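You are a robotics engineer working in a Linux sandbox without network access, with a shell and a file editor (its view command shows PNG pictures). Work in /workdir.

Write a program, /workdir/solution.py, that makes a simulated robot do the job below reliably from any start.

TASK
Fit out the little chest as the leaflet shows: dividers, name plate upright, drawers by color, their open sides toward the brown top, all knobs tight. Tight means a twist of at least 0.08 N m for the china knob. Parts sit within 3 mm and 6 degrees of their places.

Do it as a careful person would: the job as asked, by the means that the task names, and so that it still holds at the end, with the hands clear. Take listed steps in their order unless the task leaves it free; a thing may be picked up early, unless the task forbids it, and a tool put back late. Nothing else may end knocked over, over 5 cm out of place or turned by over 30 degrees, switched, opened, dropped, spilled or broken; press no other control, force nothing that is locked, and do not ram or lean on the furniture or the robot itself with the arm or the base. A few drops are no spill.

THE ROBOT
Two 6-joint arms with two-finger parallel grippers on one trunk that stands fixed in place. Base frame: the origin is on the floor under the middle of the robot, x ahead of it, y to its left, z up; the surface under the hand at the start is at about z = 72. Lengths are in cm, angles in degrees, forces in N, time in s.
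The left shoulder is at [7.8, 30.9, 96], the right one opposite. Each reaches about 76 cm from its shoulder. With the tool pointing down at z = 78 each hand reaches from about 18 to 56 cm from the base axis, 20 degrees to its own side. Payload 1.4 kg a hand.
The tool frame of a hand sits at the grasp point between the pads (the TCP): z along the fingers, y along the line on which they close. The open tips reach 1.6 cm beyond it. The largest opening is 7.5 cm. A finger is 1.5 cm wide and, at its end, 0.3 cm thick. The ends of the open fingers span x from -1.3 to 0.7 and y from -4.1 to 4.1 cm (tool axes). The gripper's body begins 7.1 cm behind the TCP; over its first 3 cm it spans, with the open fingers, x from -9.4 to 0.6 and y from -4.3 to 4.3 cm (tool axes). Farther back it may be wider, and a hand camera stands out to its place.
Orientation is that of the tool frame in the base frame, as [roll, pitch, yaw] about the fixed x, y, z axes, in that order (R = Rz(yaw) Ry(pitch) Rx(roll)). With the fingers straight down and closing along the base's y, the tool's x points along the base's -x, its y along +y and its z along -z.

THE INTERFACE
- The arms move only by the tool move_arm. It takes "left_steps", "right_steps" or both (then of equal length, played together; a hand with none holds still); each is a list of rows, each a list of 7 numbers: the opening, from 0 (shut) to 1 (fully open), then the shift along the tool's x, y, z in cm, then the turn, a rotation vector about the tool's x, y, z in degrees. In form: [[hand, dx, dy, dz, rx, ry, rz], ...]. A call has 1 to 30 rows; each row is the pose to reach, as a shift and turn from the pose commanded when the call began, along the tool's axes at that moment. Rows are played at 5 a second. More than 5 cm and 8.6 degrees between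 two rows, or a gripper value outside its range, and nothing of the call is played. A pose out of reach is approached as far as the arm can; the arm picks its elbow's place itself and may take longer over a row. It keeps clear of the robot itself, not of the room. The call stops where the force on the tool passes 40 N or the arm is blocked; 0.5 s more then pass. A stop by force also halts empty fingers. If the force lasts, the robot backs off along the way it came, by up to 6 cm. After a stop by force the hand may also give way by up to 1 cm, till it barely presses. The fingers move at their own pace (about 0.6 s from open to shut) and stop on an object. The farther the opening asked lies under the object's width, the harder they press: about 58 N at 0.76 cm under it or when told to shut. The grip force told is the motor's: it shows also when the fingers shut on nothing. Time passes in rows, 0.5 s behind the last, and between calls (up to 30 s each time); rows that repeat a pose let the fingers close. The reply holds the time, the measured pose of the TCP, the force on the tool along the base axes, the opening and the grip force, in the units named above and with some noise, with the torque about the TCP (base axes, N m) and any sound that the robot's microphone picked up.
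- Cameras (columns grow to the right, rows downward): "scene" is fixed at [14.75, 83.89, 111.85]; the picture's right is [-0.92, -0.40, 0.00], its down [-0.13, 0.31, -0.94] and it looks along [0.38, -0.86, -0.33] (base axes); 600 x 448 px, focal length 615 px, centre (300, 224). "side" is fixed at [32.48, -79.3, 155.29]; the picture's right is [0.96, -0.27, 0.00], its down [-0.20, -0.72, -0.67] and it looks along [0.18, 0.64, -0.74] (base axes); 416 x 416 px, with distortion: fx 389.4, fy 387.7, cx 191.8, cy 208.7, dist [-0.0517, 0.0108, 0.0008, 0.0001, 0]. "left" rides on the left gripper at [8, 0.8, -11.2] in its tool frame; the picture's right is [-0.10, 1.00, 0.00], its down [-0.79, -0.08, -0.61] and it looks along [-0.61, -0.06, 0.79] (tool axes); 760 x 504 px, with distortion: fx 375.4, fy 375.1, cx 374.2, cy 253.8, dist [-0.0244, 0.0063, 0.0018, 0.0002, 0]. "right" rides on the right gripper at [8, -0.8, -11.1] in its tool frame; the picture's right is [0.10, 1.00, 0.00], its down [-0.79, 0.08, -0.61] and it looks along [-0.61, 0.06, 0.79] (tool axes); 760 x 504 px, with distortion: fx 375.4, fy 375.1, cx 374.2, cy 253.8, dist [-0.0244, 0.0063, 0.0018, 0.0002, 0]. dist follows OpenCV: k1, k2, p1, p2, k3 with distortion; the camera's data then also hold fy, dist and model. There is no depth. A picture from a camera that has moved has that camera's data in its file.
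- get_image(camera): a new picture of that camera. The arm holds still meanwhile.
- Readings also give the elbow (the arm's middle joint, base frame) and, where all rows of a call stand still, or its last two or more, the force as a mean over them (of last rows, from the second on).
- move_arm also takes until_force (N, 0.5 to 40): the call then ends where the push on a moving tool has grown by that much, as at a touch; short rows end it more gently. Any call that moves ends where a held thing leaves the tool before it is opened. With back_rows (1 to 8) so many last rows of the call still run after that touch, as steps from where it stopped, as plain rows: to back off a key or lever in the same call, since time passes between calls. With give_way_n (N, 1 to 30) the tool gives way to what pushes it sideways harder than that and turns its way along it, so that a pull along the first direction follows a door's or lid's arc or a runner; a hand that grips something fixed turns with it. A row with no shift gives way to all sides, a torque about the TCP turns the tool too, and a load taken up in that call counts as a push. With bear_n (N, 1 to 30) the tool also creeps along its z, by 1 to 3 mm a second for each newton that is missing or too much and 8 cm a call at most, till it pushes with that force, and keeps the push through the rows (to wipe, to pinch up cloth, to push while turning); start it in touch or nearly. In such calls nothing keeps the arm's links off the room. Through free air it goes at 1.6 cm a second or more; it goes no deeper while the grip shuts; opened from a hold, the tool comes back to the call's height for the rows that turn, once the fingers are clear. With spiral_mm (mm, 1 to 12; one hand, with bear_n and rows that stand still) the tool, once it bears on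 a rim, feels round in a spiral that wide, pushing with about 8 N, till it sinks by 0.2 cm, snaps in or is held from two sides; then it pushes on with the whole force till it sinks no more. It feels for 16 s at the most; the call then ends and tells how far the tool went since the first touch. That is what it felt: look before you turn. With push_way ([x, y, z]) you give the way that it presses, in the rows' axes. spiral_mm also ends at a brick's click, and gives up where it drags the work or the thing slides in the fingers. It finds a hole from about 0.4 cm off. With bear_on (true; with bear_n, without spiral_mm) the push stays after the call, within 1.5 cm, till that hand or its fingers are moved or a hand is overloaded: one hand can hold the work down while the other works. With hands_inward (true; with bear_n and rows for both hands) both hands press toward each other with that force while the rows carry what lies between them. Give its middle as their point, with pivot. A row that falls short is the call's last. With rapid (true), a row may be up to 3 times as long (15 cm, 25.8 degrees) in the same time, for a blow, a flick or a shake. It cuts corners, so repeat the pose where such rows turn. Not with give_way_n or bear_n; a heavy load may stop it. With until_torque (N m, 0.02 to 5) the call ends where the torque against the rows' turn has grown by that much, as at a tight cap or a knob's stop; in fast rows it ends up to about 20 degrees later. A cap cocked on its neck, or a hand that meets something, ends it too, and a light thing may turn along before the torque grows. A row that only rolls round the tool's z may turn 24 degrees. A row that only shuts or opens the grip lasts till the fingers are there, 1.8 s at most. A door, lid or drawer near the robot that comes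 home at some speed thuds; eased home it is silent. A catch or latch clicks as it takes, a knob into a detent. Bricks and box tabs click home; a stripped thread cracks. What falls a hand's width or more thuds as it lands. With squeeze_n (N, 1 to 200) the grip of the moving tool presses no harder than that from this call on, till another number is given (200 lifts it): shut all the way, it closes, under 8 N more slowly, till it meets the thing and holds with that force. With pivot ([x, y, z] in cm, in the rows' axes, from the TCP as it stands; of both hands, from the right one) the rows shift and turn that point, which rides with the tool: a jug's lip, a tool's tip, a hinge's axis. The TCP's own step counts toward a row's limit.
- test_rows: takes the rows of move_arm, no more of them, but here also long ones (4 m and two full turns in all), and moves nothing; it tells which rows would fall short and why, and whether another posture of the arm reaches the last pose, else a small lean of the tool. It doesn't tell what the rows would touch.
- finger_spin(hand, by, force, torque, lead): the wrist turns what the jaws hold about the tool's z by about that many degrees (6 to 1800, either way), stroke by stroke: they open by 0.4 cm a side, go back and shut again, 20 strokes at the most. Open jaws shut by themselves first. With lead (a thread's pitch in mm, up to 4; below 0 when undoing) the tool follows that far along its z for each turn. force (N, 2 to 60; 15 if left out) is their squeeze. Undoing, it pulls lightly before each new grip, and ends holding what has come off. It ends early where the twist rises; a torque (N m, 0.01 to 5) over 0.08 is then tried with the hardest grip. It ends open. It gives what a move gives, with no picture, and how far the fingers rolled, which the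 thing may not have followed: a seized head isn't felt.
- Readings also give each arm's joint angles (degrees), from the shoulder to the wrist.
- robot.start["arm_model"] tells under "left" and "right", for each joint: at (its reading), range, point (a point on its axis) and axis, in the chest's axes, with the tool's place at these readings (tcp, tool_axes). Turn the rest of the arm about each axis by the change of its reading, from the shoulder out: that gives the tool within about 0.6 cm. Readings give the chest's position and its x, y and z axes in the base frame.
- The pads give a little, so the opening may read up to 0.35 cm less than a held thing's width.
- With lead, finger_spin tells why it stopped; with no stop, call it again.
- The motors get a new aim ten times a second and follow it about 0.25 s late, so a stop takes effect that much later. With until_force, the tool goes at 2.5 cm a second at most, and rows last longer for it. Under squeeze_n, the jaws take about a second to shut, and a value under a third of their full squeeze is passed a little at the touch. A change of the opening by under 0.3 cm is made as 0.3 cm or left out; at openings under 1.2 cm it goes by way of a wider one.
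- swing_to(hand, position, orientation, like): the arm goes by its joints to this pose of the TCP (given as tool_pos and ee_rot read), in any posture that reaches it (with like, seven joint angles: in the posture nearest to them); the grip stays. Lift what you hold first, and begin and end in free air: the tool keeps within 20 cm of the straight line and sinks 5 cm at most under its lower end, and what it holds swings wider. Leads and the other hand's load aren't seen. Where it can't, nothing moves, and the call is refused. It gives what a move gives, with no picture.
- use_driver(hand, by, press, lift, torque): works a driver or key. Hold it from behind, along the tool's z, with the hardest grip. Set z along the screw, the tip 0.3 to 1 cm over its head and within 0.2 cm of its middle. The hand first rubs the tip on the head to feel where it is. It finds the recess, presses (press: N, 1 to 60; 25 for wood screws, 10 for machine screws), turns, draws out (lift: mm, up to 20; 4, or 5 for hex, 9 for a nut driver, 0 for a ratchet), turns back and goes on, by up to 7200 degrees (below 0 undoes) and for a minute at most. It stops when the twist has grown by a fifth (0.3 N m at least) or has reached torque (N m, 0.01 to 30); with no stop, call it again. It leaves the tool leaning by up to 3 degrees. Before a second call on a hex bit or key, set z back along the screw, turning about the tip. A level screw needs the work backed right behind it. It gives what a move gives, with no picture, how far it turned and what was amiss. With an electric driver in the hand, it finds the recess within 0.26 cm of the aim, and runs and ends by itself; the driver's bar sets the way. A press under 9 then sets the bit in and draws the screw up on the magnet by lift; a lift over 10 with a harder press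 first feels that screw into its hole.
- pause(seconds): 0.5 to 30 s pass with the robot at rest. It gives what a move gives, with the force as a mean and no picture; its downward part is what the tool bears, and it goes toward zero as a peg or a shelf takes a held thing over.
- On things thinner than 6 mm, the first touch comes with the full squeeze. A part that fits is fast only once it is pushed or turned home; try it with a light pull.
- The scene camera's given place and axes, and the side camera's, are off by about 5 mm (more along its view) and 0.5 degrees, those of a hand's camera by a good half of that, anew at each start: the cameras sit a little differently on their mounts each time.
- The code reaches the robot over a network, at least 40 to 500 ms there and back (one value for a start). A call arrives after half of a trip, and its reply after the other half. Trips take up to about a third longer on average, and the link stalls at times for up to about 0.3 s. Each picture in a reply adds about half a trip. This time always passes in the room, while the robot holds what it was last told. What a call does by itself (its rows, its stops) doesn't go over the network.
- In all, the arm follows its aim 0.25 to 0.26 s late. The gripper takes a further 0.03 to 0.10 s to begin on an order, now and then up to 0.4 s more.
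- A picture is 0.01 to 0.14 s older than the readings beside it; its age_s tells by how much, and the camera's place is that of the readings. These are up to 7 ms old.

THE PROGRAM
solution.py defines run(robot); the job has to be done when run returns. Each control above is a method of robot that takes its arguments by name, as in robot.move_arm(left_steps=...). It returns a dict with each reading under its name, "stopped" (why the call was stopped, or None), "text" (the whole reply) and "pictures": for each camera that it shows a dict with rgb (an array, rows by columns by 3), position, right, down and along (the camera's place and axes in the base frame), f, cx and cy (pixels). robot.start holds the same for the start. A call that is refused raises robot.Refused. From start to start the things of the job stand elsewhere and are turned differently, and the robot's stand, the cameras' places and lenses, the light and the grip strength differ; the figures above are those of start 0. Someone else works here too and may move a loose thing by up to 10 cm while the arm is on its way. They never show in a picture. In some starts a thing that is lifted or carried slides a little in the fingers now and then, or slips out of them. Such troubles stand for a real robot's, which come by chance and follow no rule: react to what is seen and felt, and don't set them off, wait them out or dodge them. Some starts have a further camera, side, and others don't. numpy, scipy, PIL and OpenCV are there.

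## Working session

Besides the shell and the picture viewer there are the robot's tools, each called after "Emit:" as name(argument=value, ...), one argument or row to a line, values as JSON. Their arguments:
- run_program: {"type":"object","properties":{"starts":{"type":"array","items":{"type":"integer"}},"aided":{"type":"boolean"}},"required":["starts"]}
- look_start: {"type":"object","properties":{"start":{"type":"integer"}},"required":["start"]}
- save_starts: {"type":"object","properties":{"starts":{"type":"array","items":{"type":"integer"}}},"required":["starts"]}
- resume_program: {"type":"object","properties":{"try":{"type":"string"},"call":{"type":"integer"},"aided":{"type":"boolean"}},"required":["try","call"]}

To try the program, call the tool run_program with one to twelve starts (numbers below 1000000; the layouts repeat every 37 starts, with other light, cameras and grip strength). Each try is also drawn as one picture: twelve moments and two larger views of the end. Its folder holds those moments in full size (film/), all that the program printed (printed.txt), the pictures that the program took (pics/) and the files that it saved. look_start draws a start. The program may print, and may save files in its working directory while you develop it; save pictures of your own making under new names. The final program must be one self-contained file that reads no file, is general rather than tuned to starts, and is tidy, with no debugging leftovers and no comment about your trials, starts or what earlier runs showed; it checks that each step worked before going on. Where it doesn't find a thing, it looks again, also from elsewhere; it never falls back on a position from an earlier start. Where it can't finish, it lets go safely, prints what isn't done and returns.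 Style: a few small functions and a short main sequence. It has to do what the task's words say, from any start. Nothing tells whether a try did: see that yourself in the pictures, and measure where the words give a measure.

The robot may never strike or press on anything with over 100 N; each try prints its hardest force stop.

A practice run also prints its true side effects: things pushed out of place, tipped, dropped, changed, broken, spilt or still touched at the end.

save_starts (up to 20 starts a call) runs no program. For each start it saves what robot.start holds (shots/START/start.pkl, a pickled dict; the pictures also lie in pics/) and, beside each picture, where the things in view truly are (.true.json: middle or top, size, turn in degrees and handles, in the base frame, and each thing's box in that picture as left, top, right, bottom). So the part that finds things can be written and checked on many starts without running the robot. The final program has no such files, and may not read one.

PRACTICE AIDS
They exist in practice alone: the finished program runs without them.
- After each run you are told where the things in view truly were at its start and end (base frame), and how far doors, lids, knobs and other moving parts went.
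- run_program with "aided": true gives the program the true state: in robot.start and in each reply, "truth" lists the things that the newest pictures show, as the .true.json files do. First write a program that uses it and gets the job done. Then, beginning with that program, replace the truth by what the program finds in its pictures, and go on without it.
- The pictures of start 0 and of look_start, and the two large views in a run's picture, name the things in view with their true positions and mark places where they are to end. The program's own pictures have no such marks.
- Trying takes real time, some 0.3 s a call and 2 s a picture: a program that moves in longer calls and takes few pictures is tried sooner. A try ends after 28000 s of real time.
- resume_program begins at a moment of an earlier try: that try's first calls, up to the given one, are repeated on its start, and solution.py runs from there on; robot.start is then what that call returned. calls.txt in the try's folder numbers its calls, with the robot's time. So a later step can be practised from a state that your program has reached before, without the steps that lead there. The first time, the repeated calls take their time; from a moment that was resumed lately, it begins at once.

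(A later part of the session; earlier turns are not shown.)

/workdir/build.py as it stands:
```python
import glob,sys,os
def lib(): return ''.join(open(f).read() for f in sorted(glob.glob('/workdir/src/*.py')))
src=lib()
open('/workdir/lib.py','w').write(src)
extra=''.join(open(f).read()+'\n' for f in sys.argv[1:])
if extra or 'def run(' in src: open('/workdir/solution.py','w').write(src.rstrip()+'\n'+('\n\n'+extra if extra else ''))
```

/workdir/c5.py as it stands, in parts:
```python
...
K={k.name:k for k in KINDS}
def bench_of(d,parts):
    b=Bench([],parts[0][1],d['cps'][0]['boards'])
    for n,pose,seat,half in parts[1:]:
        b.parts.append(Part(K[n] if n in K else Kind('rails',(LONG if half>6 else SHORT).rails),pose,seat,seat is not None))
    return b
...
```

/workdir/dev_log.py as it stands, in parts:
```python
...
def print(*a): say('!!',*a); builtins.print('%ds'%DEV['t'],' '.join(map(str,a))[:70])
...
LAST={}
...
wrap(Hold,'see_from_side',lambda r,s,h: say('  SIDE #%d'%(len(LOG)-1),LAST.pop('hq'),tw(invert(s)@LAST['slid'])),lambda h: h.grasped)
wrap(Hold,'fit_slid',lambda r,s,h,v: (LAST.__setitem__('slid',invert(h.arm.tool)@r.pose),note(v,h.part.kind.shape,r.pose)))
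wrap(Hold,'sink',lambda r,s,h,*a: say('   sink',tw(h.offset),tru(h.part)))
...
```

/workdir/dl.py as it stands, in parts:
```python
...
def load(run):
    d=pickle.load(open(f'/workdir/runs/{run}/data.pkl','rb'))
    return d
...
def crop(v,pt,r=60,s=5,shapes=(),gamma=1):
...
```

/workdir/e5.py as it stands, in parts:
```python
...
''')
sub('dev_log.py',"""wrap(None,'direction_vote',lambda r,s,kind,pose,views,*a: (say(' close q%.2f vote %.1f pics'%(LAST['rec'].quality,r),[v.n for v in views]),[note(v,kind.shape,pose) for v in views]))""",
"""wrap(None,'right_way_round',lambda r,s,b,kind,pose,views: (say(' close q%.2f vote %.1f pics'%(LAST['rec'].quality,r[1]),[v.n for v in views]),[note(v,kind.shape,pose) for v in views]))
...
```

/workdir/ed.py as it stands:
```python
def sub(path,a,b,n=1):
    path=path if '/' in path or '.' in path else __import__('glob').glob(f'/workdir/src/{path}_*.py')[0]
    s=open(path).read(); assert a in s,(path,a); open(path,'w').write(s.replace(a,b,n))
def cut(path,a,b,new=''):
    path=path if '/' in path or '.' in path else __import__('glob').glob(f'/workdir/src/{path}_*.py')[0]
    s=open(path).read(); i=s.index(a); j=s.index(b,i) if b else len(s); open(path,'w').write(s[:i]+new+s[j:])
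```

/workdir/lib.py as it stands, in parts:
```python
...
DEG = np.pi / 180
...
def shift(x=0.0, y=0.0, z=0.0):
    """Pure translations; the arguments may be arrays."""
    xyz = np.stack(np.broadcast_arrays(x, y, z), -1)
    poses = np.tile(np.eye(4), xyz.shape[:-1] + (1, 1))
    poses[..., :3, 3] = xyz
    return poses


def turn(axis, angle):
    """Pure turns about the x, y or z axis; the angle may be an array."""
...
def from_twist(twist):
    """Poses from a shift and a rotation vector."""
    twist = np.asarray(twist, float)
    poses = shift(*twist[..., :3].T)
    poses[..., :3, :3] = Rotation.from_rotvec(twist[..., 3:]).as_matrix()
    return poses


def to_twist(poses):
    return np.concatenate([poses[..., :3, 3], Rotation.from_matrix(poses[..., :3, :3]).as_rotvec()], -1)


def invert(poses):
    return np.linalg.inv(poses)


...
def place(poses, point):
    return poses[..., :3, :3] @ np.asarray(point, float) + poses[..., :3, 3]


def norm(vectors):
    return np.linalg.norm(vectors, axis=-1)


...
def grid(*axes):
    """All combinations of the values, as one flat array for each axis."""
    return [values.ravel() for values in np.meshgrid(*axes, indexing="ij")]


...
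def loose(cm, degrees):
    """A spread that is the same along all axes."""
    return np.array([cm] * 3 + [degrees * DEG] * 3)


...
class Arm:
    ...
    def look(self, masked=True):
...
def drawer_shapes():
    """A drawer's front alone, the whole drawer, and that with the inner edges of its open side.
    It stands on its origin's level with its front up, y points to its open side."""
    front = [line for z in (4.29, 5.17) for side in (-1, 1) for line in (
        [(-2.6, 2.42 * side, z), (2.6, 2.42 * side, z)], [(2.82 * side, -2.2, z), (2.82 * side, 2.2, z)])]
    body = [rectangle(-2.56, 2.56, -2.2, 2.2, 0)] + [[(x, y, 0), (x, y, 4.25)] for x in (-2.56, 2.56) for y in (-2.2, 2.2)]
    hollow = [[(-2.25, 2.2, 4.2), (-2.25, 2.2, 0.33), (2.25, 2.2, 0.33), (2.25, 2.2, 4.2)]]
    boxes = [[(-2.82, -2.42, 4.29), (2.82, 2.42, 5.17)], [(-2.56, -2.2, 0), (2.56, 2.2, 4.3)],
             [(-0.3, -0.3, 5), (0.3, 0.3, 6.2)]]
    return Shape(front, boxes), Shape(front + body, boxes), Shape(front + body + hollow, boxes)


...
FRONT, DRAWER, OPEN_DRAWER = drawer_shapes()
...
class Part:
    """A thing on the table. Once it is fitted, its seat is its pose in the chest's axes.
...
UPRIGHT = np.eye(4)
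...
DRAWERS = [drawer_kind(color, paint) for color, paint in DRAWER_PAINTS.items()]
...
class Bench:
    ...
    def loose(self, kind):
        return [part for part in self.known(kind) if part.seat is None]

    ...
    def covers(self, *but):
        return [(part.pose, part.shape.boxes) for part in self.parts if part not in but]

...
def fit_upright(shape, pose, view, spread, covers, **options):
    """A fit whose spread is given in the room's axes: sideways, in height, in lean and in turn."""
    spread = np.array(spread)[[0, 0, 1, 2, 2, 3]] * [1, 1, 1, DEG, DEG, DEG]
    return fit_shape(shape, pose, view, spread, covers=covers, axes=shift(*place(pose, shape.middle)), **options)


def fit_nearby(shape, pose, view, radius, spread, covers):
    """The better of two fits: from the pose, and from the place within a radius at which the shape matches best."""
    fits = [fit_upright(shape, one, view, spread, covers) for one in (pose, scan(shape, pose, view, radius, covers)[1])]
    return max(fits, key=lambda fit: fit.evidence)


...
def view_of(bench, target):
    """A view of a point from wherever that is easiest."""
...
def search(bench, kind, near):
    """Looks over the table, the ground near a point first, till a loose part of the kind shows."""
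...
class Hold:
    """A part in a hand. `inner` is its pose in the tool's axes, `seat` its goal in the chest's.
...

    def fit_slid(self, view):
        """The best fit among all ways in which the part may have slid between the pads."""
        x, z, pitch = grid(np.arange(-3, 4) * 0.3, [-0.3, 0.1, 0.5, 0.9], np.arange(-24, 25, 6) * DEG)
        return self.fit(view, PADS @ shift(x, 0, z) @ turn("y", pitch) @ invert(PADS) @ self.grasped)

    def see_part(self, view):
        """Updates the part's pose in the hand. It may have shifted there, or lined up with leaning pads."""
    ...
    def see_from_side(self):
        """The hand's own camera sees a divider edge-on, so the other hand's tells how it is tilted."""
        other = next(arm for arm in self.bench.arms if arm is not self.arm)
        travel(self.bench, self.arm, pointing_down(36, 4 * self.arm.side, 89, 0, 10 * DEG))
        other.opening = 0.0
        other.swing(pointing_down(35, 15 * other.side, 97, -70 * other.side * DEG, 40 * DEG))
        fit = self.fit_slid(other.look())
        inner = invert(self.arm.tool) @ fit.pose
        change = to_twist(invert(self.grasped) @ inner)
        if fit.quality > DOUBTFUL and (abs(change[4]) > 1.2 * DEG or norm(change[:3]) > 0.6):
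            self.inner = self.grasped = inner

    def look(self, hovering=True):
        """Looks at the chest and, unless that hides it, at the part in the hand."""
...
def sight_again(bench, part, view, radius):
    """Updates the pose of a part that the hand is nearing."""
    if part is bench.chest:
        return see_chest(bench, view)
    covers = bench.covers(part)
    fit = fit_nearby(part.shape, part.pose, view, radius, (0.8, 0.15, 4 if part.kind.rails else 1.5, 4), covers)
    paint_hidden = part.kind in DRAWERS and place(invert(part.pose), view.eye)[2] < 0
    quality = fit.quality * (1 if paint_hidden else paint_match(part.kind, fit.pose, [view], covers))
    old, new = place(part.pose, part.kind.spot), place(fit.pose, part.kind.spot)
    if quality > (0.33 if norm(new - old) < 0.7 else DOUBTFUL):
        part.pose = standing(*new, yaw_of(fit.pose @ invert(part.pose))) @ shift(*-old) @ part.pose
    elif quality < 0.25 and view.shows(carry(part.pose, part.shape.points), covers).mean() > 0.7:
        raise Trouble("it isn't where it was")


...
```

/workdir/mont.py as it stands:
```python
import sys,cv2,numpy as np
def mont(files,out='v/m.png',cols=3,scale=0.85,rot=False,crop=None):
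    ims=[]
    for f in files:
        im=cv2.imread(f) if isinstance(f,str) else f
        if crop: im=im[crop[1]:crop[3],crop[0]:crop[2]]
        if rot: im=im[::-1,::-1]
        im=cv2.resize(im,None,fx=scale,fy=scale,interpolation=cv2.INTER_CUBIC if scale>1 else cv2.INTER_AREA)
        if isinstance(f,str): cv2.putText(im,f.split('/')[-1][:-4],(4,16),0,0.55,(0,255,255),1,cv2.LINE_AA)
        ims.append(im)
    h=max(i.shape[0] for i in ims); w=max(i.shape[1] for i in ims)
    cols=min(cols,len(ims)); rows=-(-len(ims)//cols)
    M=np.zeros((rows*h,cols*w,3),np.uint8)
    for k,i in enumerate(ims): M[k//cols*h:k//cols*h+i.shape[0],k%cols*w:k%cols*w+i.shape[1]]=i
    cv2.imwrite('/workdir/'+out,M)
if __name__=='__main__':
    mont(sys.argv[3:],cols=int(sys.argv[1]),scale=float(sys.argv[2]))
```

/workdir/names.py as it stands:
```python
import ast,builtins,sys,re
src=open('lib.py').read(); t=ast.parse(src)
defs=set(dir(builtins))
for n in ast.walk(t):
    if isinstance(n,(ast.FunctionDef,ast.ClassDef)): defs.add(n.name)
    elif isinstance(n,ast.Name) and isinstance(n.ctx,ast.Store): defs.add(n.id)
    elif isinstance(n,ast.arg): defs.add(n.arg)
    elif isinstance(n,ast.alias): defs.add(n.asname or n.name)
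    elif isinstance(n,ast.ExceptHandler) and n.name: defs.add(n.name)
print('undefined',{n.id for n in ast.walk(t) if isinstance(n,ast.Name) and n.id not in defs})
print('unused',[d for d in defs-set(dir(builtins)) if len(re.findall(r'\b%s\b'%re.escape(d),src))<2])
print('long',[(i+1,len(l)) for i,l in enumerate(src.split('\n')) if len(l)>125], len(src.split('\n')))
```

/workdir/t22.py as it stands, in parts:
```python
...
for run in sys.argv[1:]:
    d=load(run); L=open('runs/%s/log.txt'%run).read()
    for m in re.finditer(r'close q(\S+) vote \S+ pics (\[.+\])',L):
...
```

```bash
cd /workdir && cat > t25.py <<'EOF'
import glob,re,numpy as np,collections
np.set_printoptions(precision=2,suppress=True,linewidth=200)
C=collections.defaultdict(list); R=[]
for r in sorted(glob.glob('runs/038_start*'))+sorted(glob.glob('runs/04*_start*')):
    L=open(r+'/log.txt').read()
    for blk in re.split(r'\d+/\d+s CP \d+ ',L)[1:]:
        name=blk.split('\n')[0].split()[-1]
        if name not in('drawer','plate') or 'INJECT' in blk: continue
        ls=[l for l in blk.split('\n') if ' off [' in l]
        feels=[l for l in ls if ' q[' not in l]
        if not feels: continue
        n=len(feels)+("doesn't go in" in blk); w=re.findall(r'plan \w+ w(\S+)',blk)[-1]
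        C[name,w].append(n)
        if name=='drawer':
            k=ls.index(feels[0]); inh=np.array(re.findall(r'\[([^\[]*?)\]',ls[k-1].split(' q[')[1])[0].split(),float)
            g=np.array(re.findall(r'grasped \[(.*?)\]',blk)[-1].split(),float)
            off=lambda l:np.array(re.search(r'off \[(.*?)\]',l)[1].split(),float)
            R.append(np.r_[n,float(w),inh,g,off(ls[k-1]),off(feels[0])])
for k,v in C.items(): print(k,np.bincount(v,minlength=8)[1:])
R=np.array(R); np.save('dr.npy',R)
dev=R[:,2]+R[:,8]+(R[:,6]+R[:,12])*np.pi/180*4.9
for lo,hi in ((-9,-.25),(-.25,-.12),(-.12,-.04),(-.04,.04),(.04,.12),(.12,.25),(.25,9)):
    m=(dev>=lo)&(dev<hi); print('dev x',lo,hi,m.sum(),(R[m,0]==1).mean().round(2),R[m,0].mean().round(2))
dev=R[:,3]-(R[:,5])*np.pi/180*4.9
for lo,hi in ((-9,-.12),(-.12,-.04),(-.04,.04),(.04,.12),(.12,9)):
    m=(dev>=lo)&(dev<hi); print('dev y',lo,hi,m.sum(),(R[m,0]==1).mean().round(2),R[m,0].mean().round(2))
ok=R[:,0]==1; print('in: off std',R[ok,20:22].std(0),R[ok,20:22].mean(0),np.percentile(abs(R[ok,20:22]),95,axis=0))
print(R[~ok][:,[0,1,14,15,20,21,22]])
EOF
python t25.py
```

```text
('plate', '5.4') [36  3  0  0  0  1  0]
('drawer', '4.9') [124  11   0   0   0   0   1]
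('drawer', '5.7') [72 19  1  1  1  3  4]
dev x -9 -0.25 4 0.25 4.0
dev x -0.25 -0.12 18 0.5 2.28
dev x -0.12 -0.04 43 0.86 1.37
dev x -0.04 0.04 64 0.83 1.25
dev x 0.04 0.12 63 0.95 1.06
dev x 0.12 0.25 40 0.8 1.2
dev x 0.25 9 5 0.8 2.0
dev y -9 -0.12 1 1.0 1.0
dev y -0.12 -0.04 16 0.94 1.06
dev y -0.04 0.04 180 0.84 1.27
dev y 0.04 0.12 32 0.84 1.41
dev y 0.12 9 8 0.25 3.75
in: off std [0.06 0.05] [0.01 0.01] [0.15 0.11]
[[ 6.    5.7  -0.21  0.84  0.25  1.38  4.76]
 [ 2.    5.7  -0.13 -0.15 -0.03 -0.07  4.29]
 [ 2.    5.7  -0.1  -0.08 -0.19  0.33  4.3 ]
 [ 2.    5.7   0.01  0.09  0.29  0.    4.24]
 [ 2.    5.7   0.23  0.06  0.02  0.14  4.3 ]
 [ 2.    5.7  -0.2  -0.01 -0.12  0.15  4.26]
 [ 2.    4.9   0.06 -0.24 -0.39  0.12  4.4 ]
 [ 4.    5.7  -0.07 -0.44  0.07  0.06  3.86]
 [ 2.    5.7   0.    0.08 -0.01 -0.23  4.42]
 [ 6.    5.7  -0.27 -0.23  0.25  0.29  4.05]
 [ 6.    5.7  -0.16 -0.2  -0.05  0.01  3.98]
 [ 2.    5.7  -0.11 -0.14 -0.15 -0.17  4.  ]
 [ 2.    5.7  -0.04 -0.11 -0.04 -0.28  4.35]
 [ 2.    4.9  -0.07 -0.14  0.18 -0.09  4.28]
 [ 2.    4.9   0.    0.12 -0.1   0.13  4.23]
 [ 2.    5.7   0.24  0.02  0.17  0.09  4.25]
 [ 3.    5.7   0.27  0.21  0.26 -0.09  4.32]
 [ 2.    4.9   0.06  0.08  0.27  0.03  4.25]
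 [ 2.    4.9  -0.17 -0.07  0.34  0.15  4.28]
 [ 2.    5.7   0.02  0.21 -0.07  0.1   5.05]
 [ 7.    5.7   0.4  -0.08  0.15  0.12  4.27]
 [ 2.    5.7  -0.16 -0.01  0.03  0.26  5.55]
 [ 2.    5.7   0.29  0.29  0.06 -0.2   4.41]
 [ 2.    4.9  -0.01 -0.21 -0.19  0.06  4.43]
 [ 2.    4.9   0.35  0.17  0.03  0.17  4.32]
 [ 2.    5.7   0.13  0.28  0.18 -0.75  4.4 ]
 [ 2.    4.9  -0.08  0.34 -0.23 -0.14  4.28]
 [ 2.    5.7  -0.1   0.15 -0.23  0.06  4.25]
 [ 2.    4.9   0.26  0.04  0.16  0.35  4.26]
 [ 2.    5.7  -0.07  0.09 -0.01  0.19  4.24]
 [ 2.    5.7   0.27 -0.11  0.21  0.11  4.26]
 [ 2.    5.7   0.15  0.07  0.12 -0.3   4.32]
 [ 5.    5.7  -0.08 -0.07 -0.2  -0.03  4.24]
 [ 7.    4.9  -0.03  0.01 -0.28 -0.04  4.28]
 [ 7.    5.7   0.24  0.03  0.27  0.1   4.06]
 [ 2.    5.7   0.09 -0.06  0.1  -0.26  4.26]
 [ 7.    5.7   0.06 -0.08 -0.01 -0.24  4.35]
 [ 2.    4.9   0.04 -0.17 -0.06 -0.22  4.31]
 [ 7.    5.7   0.28  0.    0.12  0.11  4.13]
 [ 2.    4.9  -0.04  0.06  0.06 -0.22  4.33]
 [ 2.    5.7   0.13  0.11  0.15  0.01  4.27]]
```

```bash
cd /workdir && cat > t26.py <<'EOF'
from c5 import *
from mont import mont
ims=[]
for run,i in (('043_start188',123),('043_start188',135),('043_start181',92)):
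    d=load(run); e=d['log'][i]; v=view_of(d,e); P=[p for n,p in e['fits'] if n=='DRAWER'][0]
    ims.append(crop(v,place(P,(0,0,3.8)),125,4,[(OPEN_DRAWER,P)]))
ims.append(crop(v,place(P,(0,0,3.8)),125,4))
mont(ims,cols=2,scale=.9)
EOF
python t26.py
```

```text
(no output)
```

View /workdir/v/m.png

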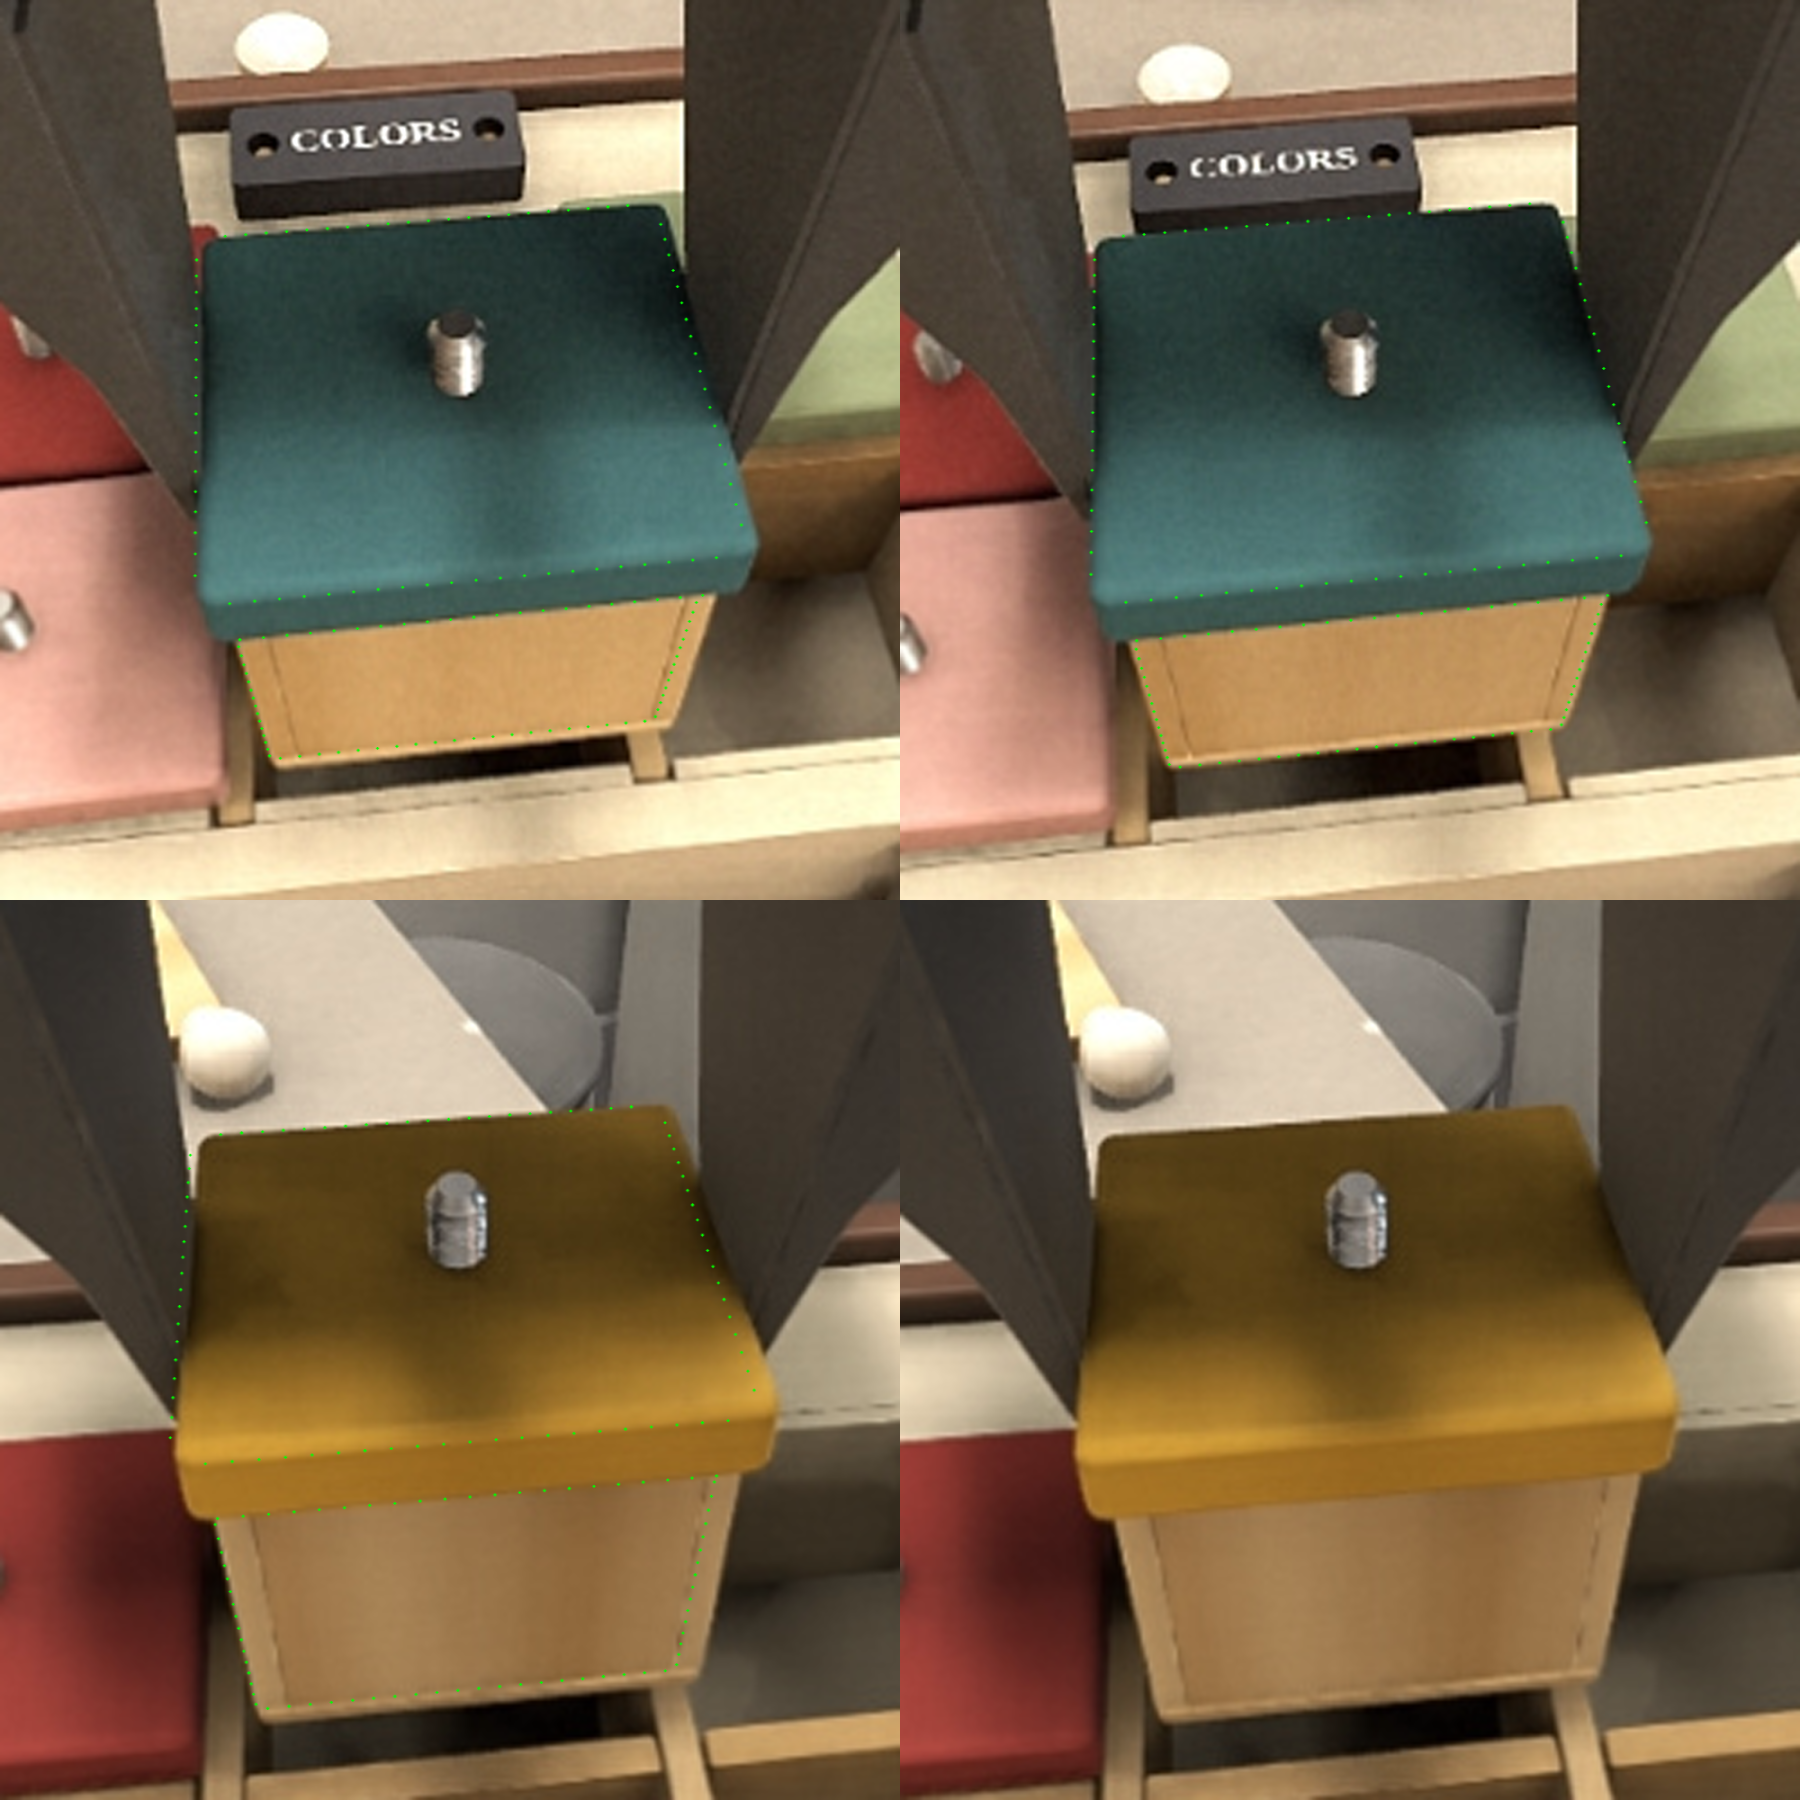

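```bash
cd /workdir && cp lib.py lib_old.py && cat > e54.py <<'EOF'
from ed import *
sub('40','''hollow = [[(-2.25, 2.2, 4.2), (-2.25, 2.2, 0.33), (2.25, 2.2, 0.33), (2.25, 2.2, 4.2)]]''','''walls = [[(-2.25, y, 4.2), (-2.25, y, 0.33), (2.25, y, 0.33), (2.25, y, 4.2)] for y in (-2.2, 2.2)]''')
sub('40','front + body + hollow','front + body + walls')
sub('40','and that with the inner edges of its open side.','and that with the inner edges of its walls, which show from nearby.')
import glob
for f in glob.glob('src/*.py'):
    s=open(f).read(); open(f,'w').write(s.replace('OPEN_DRAWER','NEAR_DRAWER'))
cut('80','''    covers = bench.covers(part)
    fit = fit_nearby(''','''    paint_hidden =''','''    covers, spread = bench.covers(part), (0.8, 0.15, 4 if part.kind.rails else 1.5, 4)
    z, yaw = grid([0, -0.4, 0.4, -0.8, 0.8, -1.2, 1.2], np.array([0, -2, 2]) * DEG)
    poses = shift(z=z) @ part.pose @ turn("z", yaw)
    fits = [fit_nearby(part.shape, pose, view, radius, spread, covers) for pose in poses]
    fit = fits[np.argmax([fit.evidence - 0.1 * abs(rise) * fit.count for fit, rise in zip(fits, z)])]
''')
sub('80','''"""Updates the pose of a part that the hand is nearing."""''','''"""Updates the pose of a part that the hand is nearing. In this posture it may seem to stand higher or lower."""''')
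sub('80','abs(rise) * fit.count for fit, rise in zip','abs(lift) * fit.count for fit, lift in zip')
sub('80','''    def fit_slid(self, view):
        """The best fit among all ways in which the part may have slid between the pads."""
        x, z, pitch = grid(np.arange(-3, 4) * 0.3, [-0.3, 0.1, 0.5, 0.9], np.arange(-24, 25, 6) * DEG)
''','''    def fit_slid(self, view, reach=0.9):
        """The best fit among all ways in which the part may have slid between the pads, by a reach at most."""
        x, z, pitch = grid(np.arange(-reach, reach + 0.1, 0.3), np.arange(-reach / 3, 0.5 + reach / 2, 0.4),
                           np.arange(-24, 25, 6) * DEG)
''')
sub('80','self.fit_slid(other.look())','self.fit_slid(other.look(), 2.4)')
sub('dev_log.py',"lambda r,s,h,v: (LAST.__setitem__('slid'","lambda r,s,h,v,*a: (LAST.__setitem__('slid'")
EOF
python e54.py && python build.py dev_log.py && python names.py
cat > t27.py <<'EOF'
from c5 import *
import lib_old,re
for run in sys.argv[1:]:
    d=load(run); L=open('runs/%s/log.txt'%run).read(); T=0;N=0
    for m in re.finditer(r'LOCATE ([a-z ]+) \[.*\n.*\n.*sight #(\d+).*\n.*sight #(\d+).*\n(.*)\n(.*)',L):
        kind=K[m[1]]; out=[]; E=[d['log'][int(m[k])] for k in (2,3)]
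        b=bench_of(d,E[0]['parts']); p=min(b.loose(kind),key=lambda p:norm((p.pose-E[0]['fits'][0][1])[:3,3])); p0=p.pose
        for e in E:
            v=view_of(d,e); v.white=d['white'][e['h']]; t=time.time()
            try: sight_again(b,p,v,2 if e is E[0] else 1)
            except Trouble as x: print(x)
            T+=time.time()-t;N+=1
        old=E[1]['fits'][0][1]; q=lambda P: fit_upright(p.shape,P,v,(.1,.1,3,1),b.covers(p),reaches=(4,3,2)).quality
        dd=place(p.pose,kind.spot)-place(old,kind.spot)
        if norm(dd)>0.3: print(run,m[1],m[2],dd,'q %.2f -> %.2f'%(q(old),q(p.pose)),re.sub(' +',' ',m[4][10:45]),re.sub(' +',' ',m[5][12:75]),flush=True)
    print(run,N,T/N)
EOF
(python t27.py 043_start171 043_start183 043_start168 > a.txt & python t27.py 043_start186 042_start160 043_start176 >b.txt; wait); cat a.txt b.txt
```

```text
undefined set()
unused ['run']
long [] 2198
043_start171 long divider 43 [ 0.23 -1.07  0.79] q 0.46 -> 0.80  grasped [ 0.22 1.04 -0.66 -2.63  eld #45 q[0.46 0.63] [-0.3 0. 0.6 0. -0.9 0. ] gap 0.42
043_start171 4 0.4951992630958557
043_start183 long divider 37 [-0.13 -0.43  0.46] q 0.59 -> 0.78  grasped [-0.22 0.97 -0.39 -1.89 - eld #39 q[0.76] [ 0.4 0. -0.2 -0.5 0.4 -0.2] gap 0.42
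043_start183 46 0.46207071387249493
043_start168 54 0.456253864147045
043_start186 44 0.45401495695114136
042_start160 54 0.45707742814664487
043_start176 pink drawer 168 [ 0.02 -0.19  0.29] q 0.85 -> 0.89  grasped [-0.26 -0.07 -0.15 0.07  held #170 q[0.96 0.74] [ 0.1 -0. -0. -5. -1.4 -1.7] gap 5.71
043_start176 38 0.4401253273612575
```

```bash
cd /workdir && cat > t28.py <<'EOF'
from c5 import *
import lib_old,re,lib,types
def hold_of(d,e,kind,grasped):
    v=view_of(d,e); h=Hold.__new__(Hold); h.arm=types.SimpleNamespace(tool=v.tool,gap=e['gap']); h.part=Part(kind,UPRIGHT); h.inner=h.grasped=grasped; return h,v
NEW=lib.NEAR_DRAWER; R=[]
for run in sys.argv[1:]:
    d=load(run); L=open('runs/%s/log.txt'%run).read()
    for blk in L.split('LOCATE ')[1:]:
        name=blk.split(' [')[0]; kind=K[name]; m=re.search(r'plan \w+ w(\S+) slant(\d+) .*SEAT',blk); g=re.search(r'grasped \[(.*?)\]',blk)
        if not m or not g: continue
        g=np.array(g[1].split(),float); g[3:]*=DEG
        idx=[int(i) for i in re.findall(r'#(\d+) off.* q\[',blk)][:2]
        if not idx: continue
        e=d['log'][idx[0]]; old=invert(view_of(d,e).tool)@e['fits'][0][1]
        grip=min((x for x in kind.grips if x.fitting_cost<99),key=lambda x:norm(to_twist(old@x.pose)[3:]))
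        grasped=from_twist(-g*[1,0,1,0,1,0])@invert(grip.pose)
        if kind.rails:
            for i in re.findall(r'SIDE #(\d+) (.*)',blk)[:1]:
                h,v=hold_of(d,d['log'][int(i[0])],kind,grasped); a=d['arms'][e['h']]
                h.arm.tool=d['log'][int(i[0])]['fits'][0][1]@invert(grasped@from_twist(np.array(re.findall(r'\[([^\[]*?)\]',i[1])[-1].split(),float)*[1,1,1,DEG,DEG,DEG]))
                t=time.time(); f=h.fit_slid(v,2.4); c=to_twist(invert(grasped)@invert(h.arm.tool)@f.pose); c[3:]/=DEG
                print(run,name[:5],i[1],'-> %.2f'%f.quality,c,'%.1fs'%(time.time()-t),flush=True)
        elif kind in DRAWERS:
            row=[]
            for shape in (lib_old.OPEN_DRAWER,NEW):
                lib.NEAR_DRAWER=shape; inner=grasped
                for i in idx:
                    h,v=hold_of(d,d['log'][i],kind,grasped); h.inner=inner; h.move=types.SimpleNamespace(grip=grip); h.see_part(v); inner=h.inner
                row+=list((h.inner-grasped)[:3,3])
            R.append([grip.width]+row)
R=np.array(R)
for w in (4.9,5.7): A=R[R[:,0]==w,1:]; print(w,len(A),A.mean(0),A.std(0),abs(A).max(0))
print(R[abs(R[:,1:4]-R[:,4:]).max(1)>.1])
EOF
(python t28.py 043_start171 043_start183 043_start168 043_start181 043_start188 > a.txt & python t28.py 043_start186 042_start160 043_start176 043_start170 >b.txt; wait); cat a.txt b.txt
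```

```text
043_start171 long  [np.float64(0.29)] [-2.05  0.05 -2.81  0.31 23.3   0.16] -> 0.49 [-1.76 -0.05  1.28  0.08 -2.08 -0.36] 6.9s
043_start183 long  [np.float64(0.43)] [ 0.43 -0.14  0.32 -0.59  5.52 -0.71] -> 0.72 [-1.09 -0.12  0.46 -0.53  5.35 -0.62] 7.4s
043_start183 long  [np.float64(0.72)] [-0.32  0.11 -0.07  0.56  0.33  0.44] -> 0.71 [-0.32  0.1  -0.06  0.49  0.34  0.44] 6.8s
043_start183 short [np.float64(0.69)] [-0.12 -0.03  0.14 -0.05  0.14 -0.22] -> 0.68 [-0.12 -0.04  0.13 -0.14  0.17 -0.27] 5.8s
043_start183 short [np.float64(0.77)] [-0.21 -0.01  0.14  0.11  0.23 -0.04] -> 0.78 [-0.21 -0.01  0.14  0.12  0.28 -0.06] 5.5s
043_start168 long  [np.float64(0.67)] [-0.43 -0.16  0.78 -0.35 -0.78 -0.72] -> 0.78 [-0.47 -0.18  0.83 -0.32  0.37 -0.93] 6.2s
043_start168 short [np.float64(0.67)] [-0.46 -0.08 -0.21 -0.54  4.22 -0.61] -> 0.67 [-0.46 -0.08 -0.21 -0.49  4.25 -0.6 ] 4.1s
043_start168 short [np.float64(0.63)] [-0.2  -0.07  0.27 -0.25  0.57 -0.5 ] -> 0.64 [-0.2  -0.06  0.28 -0.23  0.61 -0.51] 4.6s
043_start181 long  [np.float64(0.82)] [-0.49 -0.08 -0.02 -0.13  0.69 -0.41] -> 0.81 [-0.49 -0.08 -0.02 -0.1   0.69 -0.39] 5.9s
043_start181 short [np.float64(0.76)] [-0.35 -0.03 -0.21 -0.11  0.23 -0.17] -> 0.75 [-0.35 -0.03 -0.21 -0.08  0.23 -0.17] 4.5s
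043_start181 short [np.float64(0.72)] [-0.37 -0.02 -0.05 -0.03  0.21 -0.18] -> 0.71 [-0.37 -0.03 -0.06 -0.09  0.19 -0.18] 4.4s
043_start188 long  [np.float64(0.84)] [-0.5  -0.14  0.33 -0.4   0.16 -0.76] -> 0.84 [-0.51 -0.13  0.33 -0.45  0.16 -0.72] 6.2s
043_start188 short [np.float64(0.78)] [-0.42 -0.   -0.11  0.1   0.13 -0.1 ] -> 0.79 [-0.42  0.   -0.11  0.12  0.08 -0.08] 4.4s
043_start188 short [np.float64(0.79)] [-0.44 -0.03  0.08 -0.14 -0.19 -0.15] -> 0.79 [-0.44 -0.04  0.07 -0.22 -0.2  -0.16] 4.3s
4.9 15 [ 0.06  0.   -0.07  0.06  0.   -0.07] [0.06 0.03 0.04 0.06 0.03 0.04] [0.19 0.06 0.14 0.19 0.06 0.14]
5.7 11 [ 0.02  0.02 -0.05  0.03  0.03 -0.05] [0.11 0.04 0.13 0.11 0.04 0.1 ] [0.22 0.12 0.34 0.21 0.08 0.32]
[[ 5.7   0.01  0.02 -0.19 -0.05  0.06  0.  ]
 [ 5.7  -0.08  0.12  0.18  0.13  0.01  0.01]]
043_start186 long  [np.float64(0.81)] [-0.59 -0.16 -0.09 -0.56  0.71 -0.74] -> 0.81 [-0.59 -0.16 -0.09 -0.56  0.7  -0.71] 6.7s
043_start186 short [np.float64(0.72)] [-0.38 -0.03  0.01 -0.3   0.49 -0.17] -> 0.72 [-0.38 -0.04 -0.01 -0.29  0.46 -0.2 ] 5.0s
043_start186 short [np.float64(0.72)] [-0.35 -0.05  0.16 -0.38  0.35 -0.21] -> 0.73 [-0.35 -0.06  0.15 -0.47  0.27 -0.21] 4.9s
042_start160 long  [np.float64(0.77)] [-0.32 -0.06 -0.06 -0.2   0.91 -0.31] -> 0.77 [-0.32 -0.07 -0.07 -0.29  0.88 -0.29] 7.3s
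042_start160 short [np.float64(0.72)] [-0.09 -0.02  0.18 -0.04 -0.11 -0.21] -> 0.72 [-0.09 -0.03  0.17 -0.1  -0.16 -0.2 ] 5.3s
042_start160 short [np.float64(0.76)] [-0.17 -0.04  0.13 -0.18  0.1  -0.15] -> 0.75 [-0.17 -0.04  0.13 -0.17  0.12 -0.14] 4.9s
043_start176 long  [np.float64(0.82)] [-0.42 -0.13  0.2  -0.31  0.15 -0.68] -> 0.82 [-0.42 -0.13  0.2  -0.26  0.17 -0.69] 5.6s
043_start176 short [np.float64(0.77)] [-0.27 -0.06 -0.09 -0.35  0.47 -0.2 ] -> 0.77 [-0.27 -0.05 -0.09 -0.32  0.47 -0.2 ] 4.5s
043_start176 short [np.float64(0.74)] [-0.32 -0.03  0.1  -0.16  0.39 -0.15] -> 0.74 [-0.32 -0.04  0.09 -0.2   0.4  -0.16] 4.5s
043_start170 long  [np.float64(0.81)] [-0.66 -0.21  0.11 -0.73  1.1  -0.95] -> 0.81 [-0.66 -0.21  0.12 -0.71  1.11 -0.93] 6.0s
043_start170 short [np.float64(0.72)] [-0.33 -0.04  0.12 -0.41  0.21 -0.14] -> 0.73 [-0.33 -0.06  0.1  -0.55  0.23 -0.15] 4.6s
043_start170 short [np.float64(0.74)] [-0.31 -0.07  0.16 -0.42  0.29 -0.34] -> 0.74 [-0.31 -0.08  0.15 -0.53  0.28 -0.34] 4.5s
4.9 15 [ 0.01  0.01 -0.05  0.01  0.01 -0.05] [0.09 0.03 0.04 0.09 0.03 0.04] [0.21 0.06 0.12 0.21 0.06 0.12]
5.7 11 [-0.03  0.01 -0.06 -0.03  0.03 -0.06] [0.08 0.03 0.1  0.08 0.03 0.1 ] [0.14 0.08 0.2  0.14 0.1  0.21]
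[]
```

```bash
cd /workdir && grep -B7 -A8 "!! knob: the fingers\|SEARCH" runs/043_start{168,186,188}/log.txt -h | cut -c1-130; grep -B44 -A8 "!! knob: it doesn" runs/043_start181/log.txt | grep -v front | cut -c1-130; grep "LOCATE knob" runs/043_start181/log.txt
```

```text
773/1541s   held #210 q[0.72] [ 0.1  0.   0.1  0.1  0.7 -0. ] gap 2.15
777/1549s   let go tz -0.03 [0.1, -0.2, 0.9]
786/1561s  close q0.84 vote inf pics [212, 213]
786/1561s LOCATE knob [ 48.  -21.3  74.1] l69 y-161 
786/1561s  plan left w2.3 slant90 lean-8 roll109 room5 -> stand [47.  27.5] l74
792/1579s   sight #214 [-0.2  -0.02 -0.03] paint 0.96
794/1581s   sight #215 [ 0.15  0.12 -0.02] paint 0.96
796/1587s !! knob: the fingers didn't close on it
805/1597s CP 13 knob
814/1612s  close q0.78 vote inf pics [217, 218]
814/1612s LOCATE knob [ 59.9 -18.4  74.3] l0 y0 
814/1612s  plan right w2.3 slant42 lean0 roll-4 room34 -> stand [ 43.5 -11. ] l0
818/1622s   sight #219 [ 0.21 -0.04 -0.09] paint 1.00
820/1624s   sight #220 [ 0.06  0.17 -0.04] paint 0.97
822/1630s   grasped [-0.07 -0.07 -0.05  0.22 -0.14  0.05] gap 2.2
825/1633s   held #221 q[0.83] [-0.   0.   0.1 -0.4  0.1  0.1] gap 2.17
--
1236/2762s     stroke to -52 tz 0.04 F [-2.3, -2.9, -0.7]
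1241/2772s     regrip #304 cq0.84 [ 0.2  0.1 -0.3] [ 0.04 -0.06 -0.21] gap 2.2 
1242/2773s   stop: stopped in row 3 (right hand): the torque grew by the amount asked; the commanded pose is now the measured one
1242/2773s     stroke to -101 tz -0.13 F [-1.3, -0.8, -0.1]
1244/2776s DRAG [42.11  3.67] -83 None
1244/2776s CP 17 knob
1252/2787s  close q0.06 vote inf pics [305, 306]
1252/2787s !! SEARCH knob
1271/2831s  close q0.90 vote inf pics [311, 312]
1271/2831s LOCATE knob [ 50.3 -35.9  74. ] l86 y-169 
1271/2831s  plan right w2.3 slant90 lean0 roll-15 room22 -> stand [ 47. -18.] l74
1275/2841s   sight #313 [0.04 0.15 0.08] paint 0.97
1277/2842s   sight #314 [ 0.03 -0.03  0.02] paint 0.97
1279/2848s   grasped [-0.04  0.   -0.08  0.12  0.05 -0.29] gap 2.2
1282/2851s   held #315 q[0.8] [-0.1  0.   0.1  0.   1.1  0.1] gap 2.2
1286/2861s   let go tz 0.01 [-5.5, -1.9, 0.1]
--
766/1514s     stroke to -93 tz 0.08 F [-2.6, 1.4, 0.6]
768/1517s CP 14 knob
777/1529s  close q0.90 vote inf pics [210, 211]
777/1529s LOCATE knob [45.3 -7.8 73. ] l177 y-130 
777/1529s  plan left w2.3 slant140 lean0 roll96 room9 -> stand [50.5  3. ] l100
784/1550s   sight #212 [-0.01 -0.06 -0.12] paint 0.99
786/1552s   sight #213 [ 0.03  0.08 -0.02] paint 1.00
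787/1556s !! knob: the fingers met something
795/1566s CP 15 knob
804/1579s  close q0.83 vote inf pics [215, 216]
804/1579s LOCATE knob [ 32.6 -18.   74.3] l0 y0 
804/1579s  plan right w2.3 slant11 lean0 roll-13 room36 -> stand [47.  -0.5] l0
809/1593s   sight #217 [0.16 0.05 0.05] paint 0.99
811/1594s   sight #218 [0.02 0.03 0.04] paint 0.98
813/1600s   grasped [ 0.   -0.04  0.08 -0.    0.12  0.03] gap 2.13
816/1602s   held #219 q[0.57 0.63] [-0.  -0.  -0.1 -0.  -0.1  0. ] gap 2.13
--
1203/2947s     regrip #298 cq0.93 [-0.  0. -0.] [ 0.05  0.07 -0.15] gap 2.2 
1204/2952s   stop: stopped in row 10 (left hand): the torque grew by the amount asked; the commanded pose is now the measured one
1204/2952s     stroke to -45 tz -0.03 F [-1.6, 0.3, -0.1]
1209/2963s     regrip #299 cq0.94 [ 0.   0.  -0.1] [ 0.04 -0.02 -0.07] gap 2.16 
1210/2965s   stop: stopped in row 3 (left hand): the torque grew by the amount asked; the commanded pose is now the measured one
1210/2965s     stroke to -96 tz -0.01 F [-0.1, 0.5, 0.2]
1212/2968s CP 18 knob
1212/2968s !! SEARCH knob
1262/3089s  close q0.78 vote inf pics [312, 313]
1262/3089s LOCATE knob [ 51.5 -15.3  74.3] l0 y-1 
1262/3089s  plan right w2.3 slant11 lean0 roll20 room23 -> stand [40. -4.] l0
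1267/3103s   sight #314 [-0.03  0.1   0.03] paint 0.99
1269/3105s   sight #315 [ 0.   -0.02  0.07] paint 0.99
1271/3112s   grasped [-0.16  0.02 -0.1  -0.02 -0.21  0.26] gap 2.16
1274/3115s   held #316 q[0.68 0.69] [ 0.1 -0.   0.1  0.2 -0.  -0. ] gap 2.16
1278/3126s   let go tz -0.03 [-1.2, -0.2, 1.0]
950/2405s   grasped [-0.12 -0.19 -0.14  0.25 -0.12  0.08] gap 2.2
953/2408s   held #246 q[0.82] [ 0.1 -0.   0.2 -0.1  1.   0. ] gap 2.2
957/2415s    #247 off [-0.41  0.25  3.46 -0.26 -0.45 -0.62] cq0.95 [-0.4 -0.1 -0.1] q[0.77] [ 0.1 -0.   0.1  0.1  0.2  0. ] 
959/2421s    #248 off [0.41 0.09 2.38 0.25 0.77 0.12] cq0.91 [ 0.   0.3 -0.3] q[0.8] [ 0.1 -0.   0.1  0.   0.7  0. ] 
962/2434s    #249 off [-0.3  -0.22  0.95 -0.77 -0.05 -0.22] cq0.98 [-0.  -0.2  0.2]  
964/2438s    #250 off [-0.17 -0.13  2.62  0.34 -0.19  0.09] cq0.87 [-0.  -0.1 -0.2]  
964/2438s   HEIGHT #250 pink drawer 0.11 
967/2442s    #251 off [-0.22  0.13  1.98  0.56  0.04  0.16] cq0.92 [0.  0.  0.1] q[0.82] [ 0.1 -0.   0.1 -0.   0.5  0. ] 
969/2449s    #252 off [0.1  0.11 2.47 0.1  0.32 0.06] cq0.91 [ 0.   0.1 -0. ] q[0.82] [ 0.1 -0.   0.1 -0.1  0.6  0. ] 
972/2461s    #253 off [ 0.35  0.05  0.97 -0.41 -0.32  0.06] cq0.87 [ 0.  -0.  -0.1]  
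974/2466s    #254 off [ 0.19 -0.16  2.75 -0.26  0.11 -0.13] cq0.90 [0.  0.1 0.1]  
974/2466s   HEIGHT #254 pink drawer 0.04 
977/2470s    #255 off [0.18 0.41 2.23 0.81 0.09 0.18] cq0.89 [-0.1 -0.1  0. ] q[0.76] [ 0.1 -0.   0.1 -0.1  0.3  0. ] 
979/2476s    #256 off [ 0.33  0.3   2.62 -0.33  0.32  0.03] cq0.90 [ 0. -0. -0.] q[0.77] [ 0.1 -0.   0.1  0.2  0.7 -0. ] 
982/2488s    #257 off [ 0.43  0.23  1.   -0.97  0.07 -0.44] cq0.76 [-0.  -0.   0.2]  
984/2492s    #258 off [0.01 0.07 2.53 0.53 0.11 0.33] cq0.89 [ 0.   0.1 -0.4]  
984/2492s   HEIGHT #258 pink drawer 0.72 
987/2496s    #259 off [-0.06  0.24  2.16  0.68 -0.17  0.78] cq0.83 [ 0.1  0.2 -0.1] q[0.67 0.67] [ 0.1 -0.   0.1  0.1  0.5 -0. ] 
989/2504s    #260 off [-0.32 -0.39  2.62 -0.09  0.39 -0.43] cq0.85 [-0.  -0.2  0.3] q[0.75] [ 0.1 -0.   0.2  0.2  0.8 -0. ] 
992/2516s    #261 off [ 0.   -0.17  0.96 -0.56 -0.42 -0.24] cq0.79 [ 0.   0.  -0.1]  
994/2520s    #262 off [ 0.05 -0.01  2.68  0.1   0.04  0.03] cq0.87 [ 0.  0. -0.]  
994/2520s   HEIGHT #262 pink drawer 0.35 
997/2524s    #263 off [ 0.39  0.17  2.67  0.4  -0.02  0.9 ] cq0.78 [ 0.   0.1 -0.2] q[0.73] [ 0.1 -0.   0.2  0.1  0.9 -0. ] 
999/2530s    #264 off [ 0.09 -0.26  2.42  0.15  0.19 -0.33] cq0.76 [-0.  -0.1  0.2] q[0.74] [ 0.1 -0.   0.2  0.1  0.7 -0. ] 
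1002/2542s    #265 off [ 0.63 -0.31  0.89 -0.33 -0.96 -0.14] cq0.75 [ 0.1  0.1 -0.1]  
1004/2547s    #266 off [ 0.01 -0.    2.77  0.04 -0.07 -0.03] cq0.77 [-0. -0.  0.]  
1004/2547s   HEIGHT #266 pink drawer 0.22 
1007/2551s    #267 off [-0.12  0.29  2.27  0.21  0.26  0.57] cq0.70 [ 0.   0.  -0.1] q[0.7] [ 0.1 -0.   0.1  0.1  0.9 -0. ] 
1009/2557s    #268 off [-0.12  0.17  2.6   0.03 -0.03 -0.33] cq0.71 [-0.  -0.   0.1] q[0.72] [ 0.1 -0.   0.2  0.1  0.9 -0. ] 
1012/2569s    #269 off [ 0.01  0.41  0.86  0.14 -1.22  0.16] cq0.85 [0. 0. 0.]  
1014/2574s    #270 off [ 0.06  0.15  2.8  -0.05 -0.33  0.33] cq0.71 [-0.   0.1 -0.1]  
1014/2574s   HEIGHT #270 pink drawer 0.17 
1015/2576s !! knob: it doesn't go in
1023/2592s   let go tz 0.04 [-2.7, 4.9, 0.6]
1032/2606s CP 16 knob
1041/2624s  close q0.80 vote inf pics [273, 274]
1041/2624s LOCATE knob [ 50.2 -25.6  74.3] l0 y0 
1041/2624s  plan right w2.3 slant11 lean0 roll-53 room30 -> SEAT [37.1  9.8] l0
1045/2631s   sight #275 [ 0.07 -0.04  0.15] paint 0.97
1047/2634s   sight #276 [-0.04  0.14  0.13] paint 0.94
1049/2641s   grasped [ 0.11 -0.01  0.08  0.01  0.01  0.15] gap 2.2
541/1210s LOCATE knob [ 40.9 -11.4  73.4] l0 y0 
658/1566s LOCATE knob [ 32.9 -14.1  73.2] l73 y-88 
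684/1629s LOCATE knob [33.8 -8.2 73.1] l74 y140 
710/1690s LOCATE knob [35.9 -7.7 73.4] l0 y0 
812/2001s LOCATE knob [ 51.3 -10.6  73.4] l0 y0 
915/2324s LOCATE knob [ 48.5 -20.5  74.3] l0 y0 
940/2380s LOCATE knob [36.2 -7.5 73.4] l0 y0 
1041/2624s LOCATE knob [ 50.2 -25.6  74.3] l0 y0 
1153/2966s LOCATE knob [ 46.3 -27.6  74.3] l0 y0 
1255/3278s LOCATE knob [36.3 -7.4 73.4] l0 y0 
```

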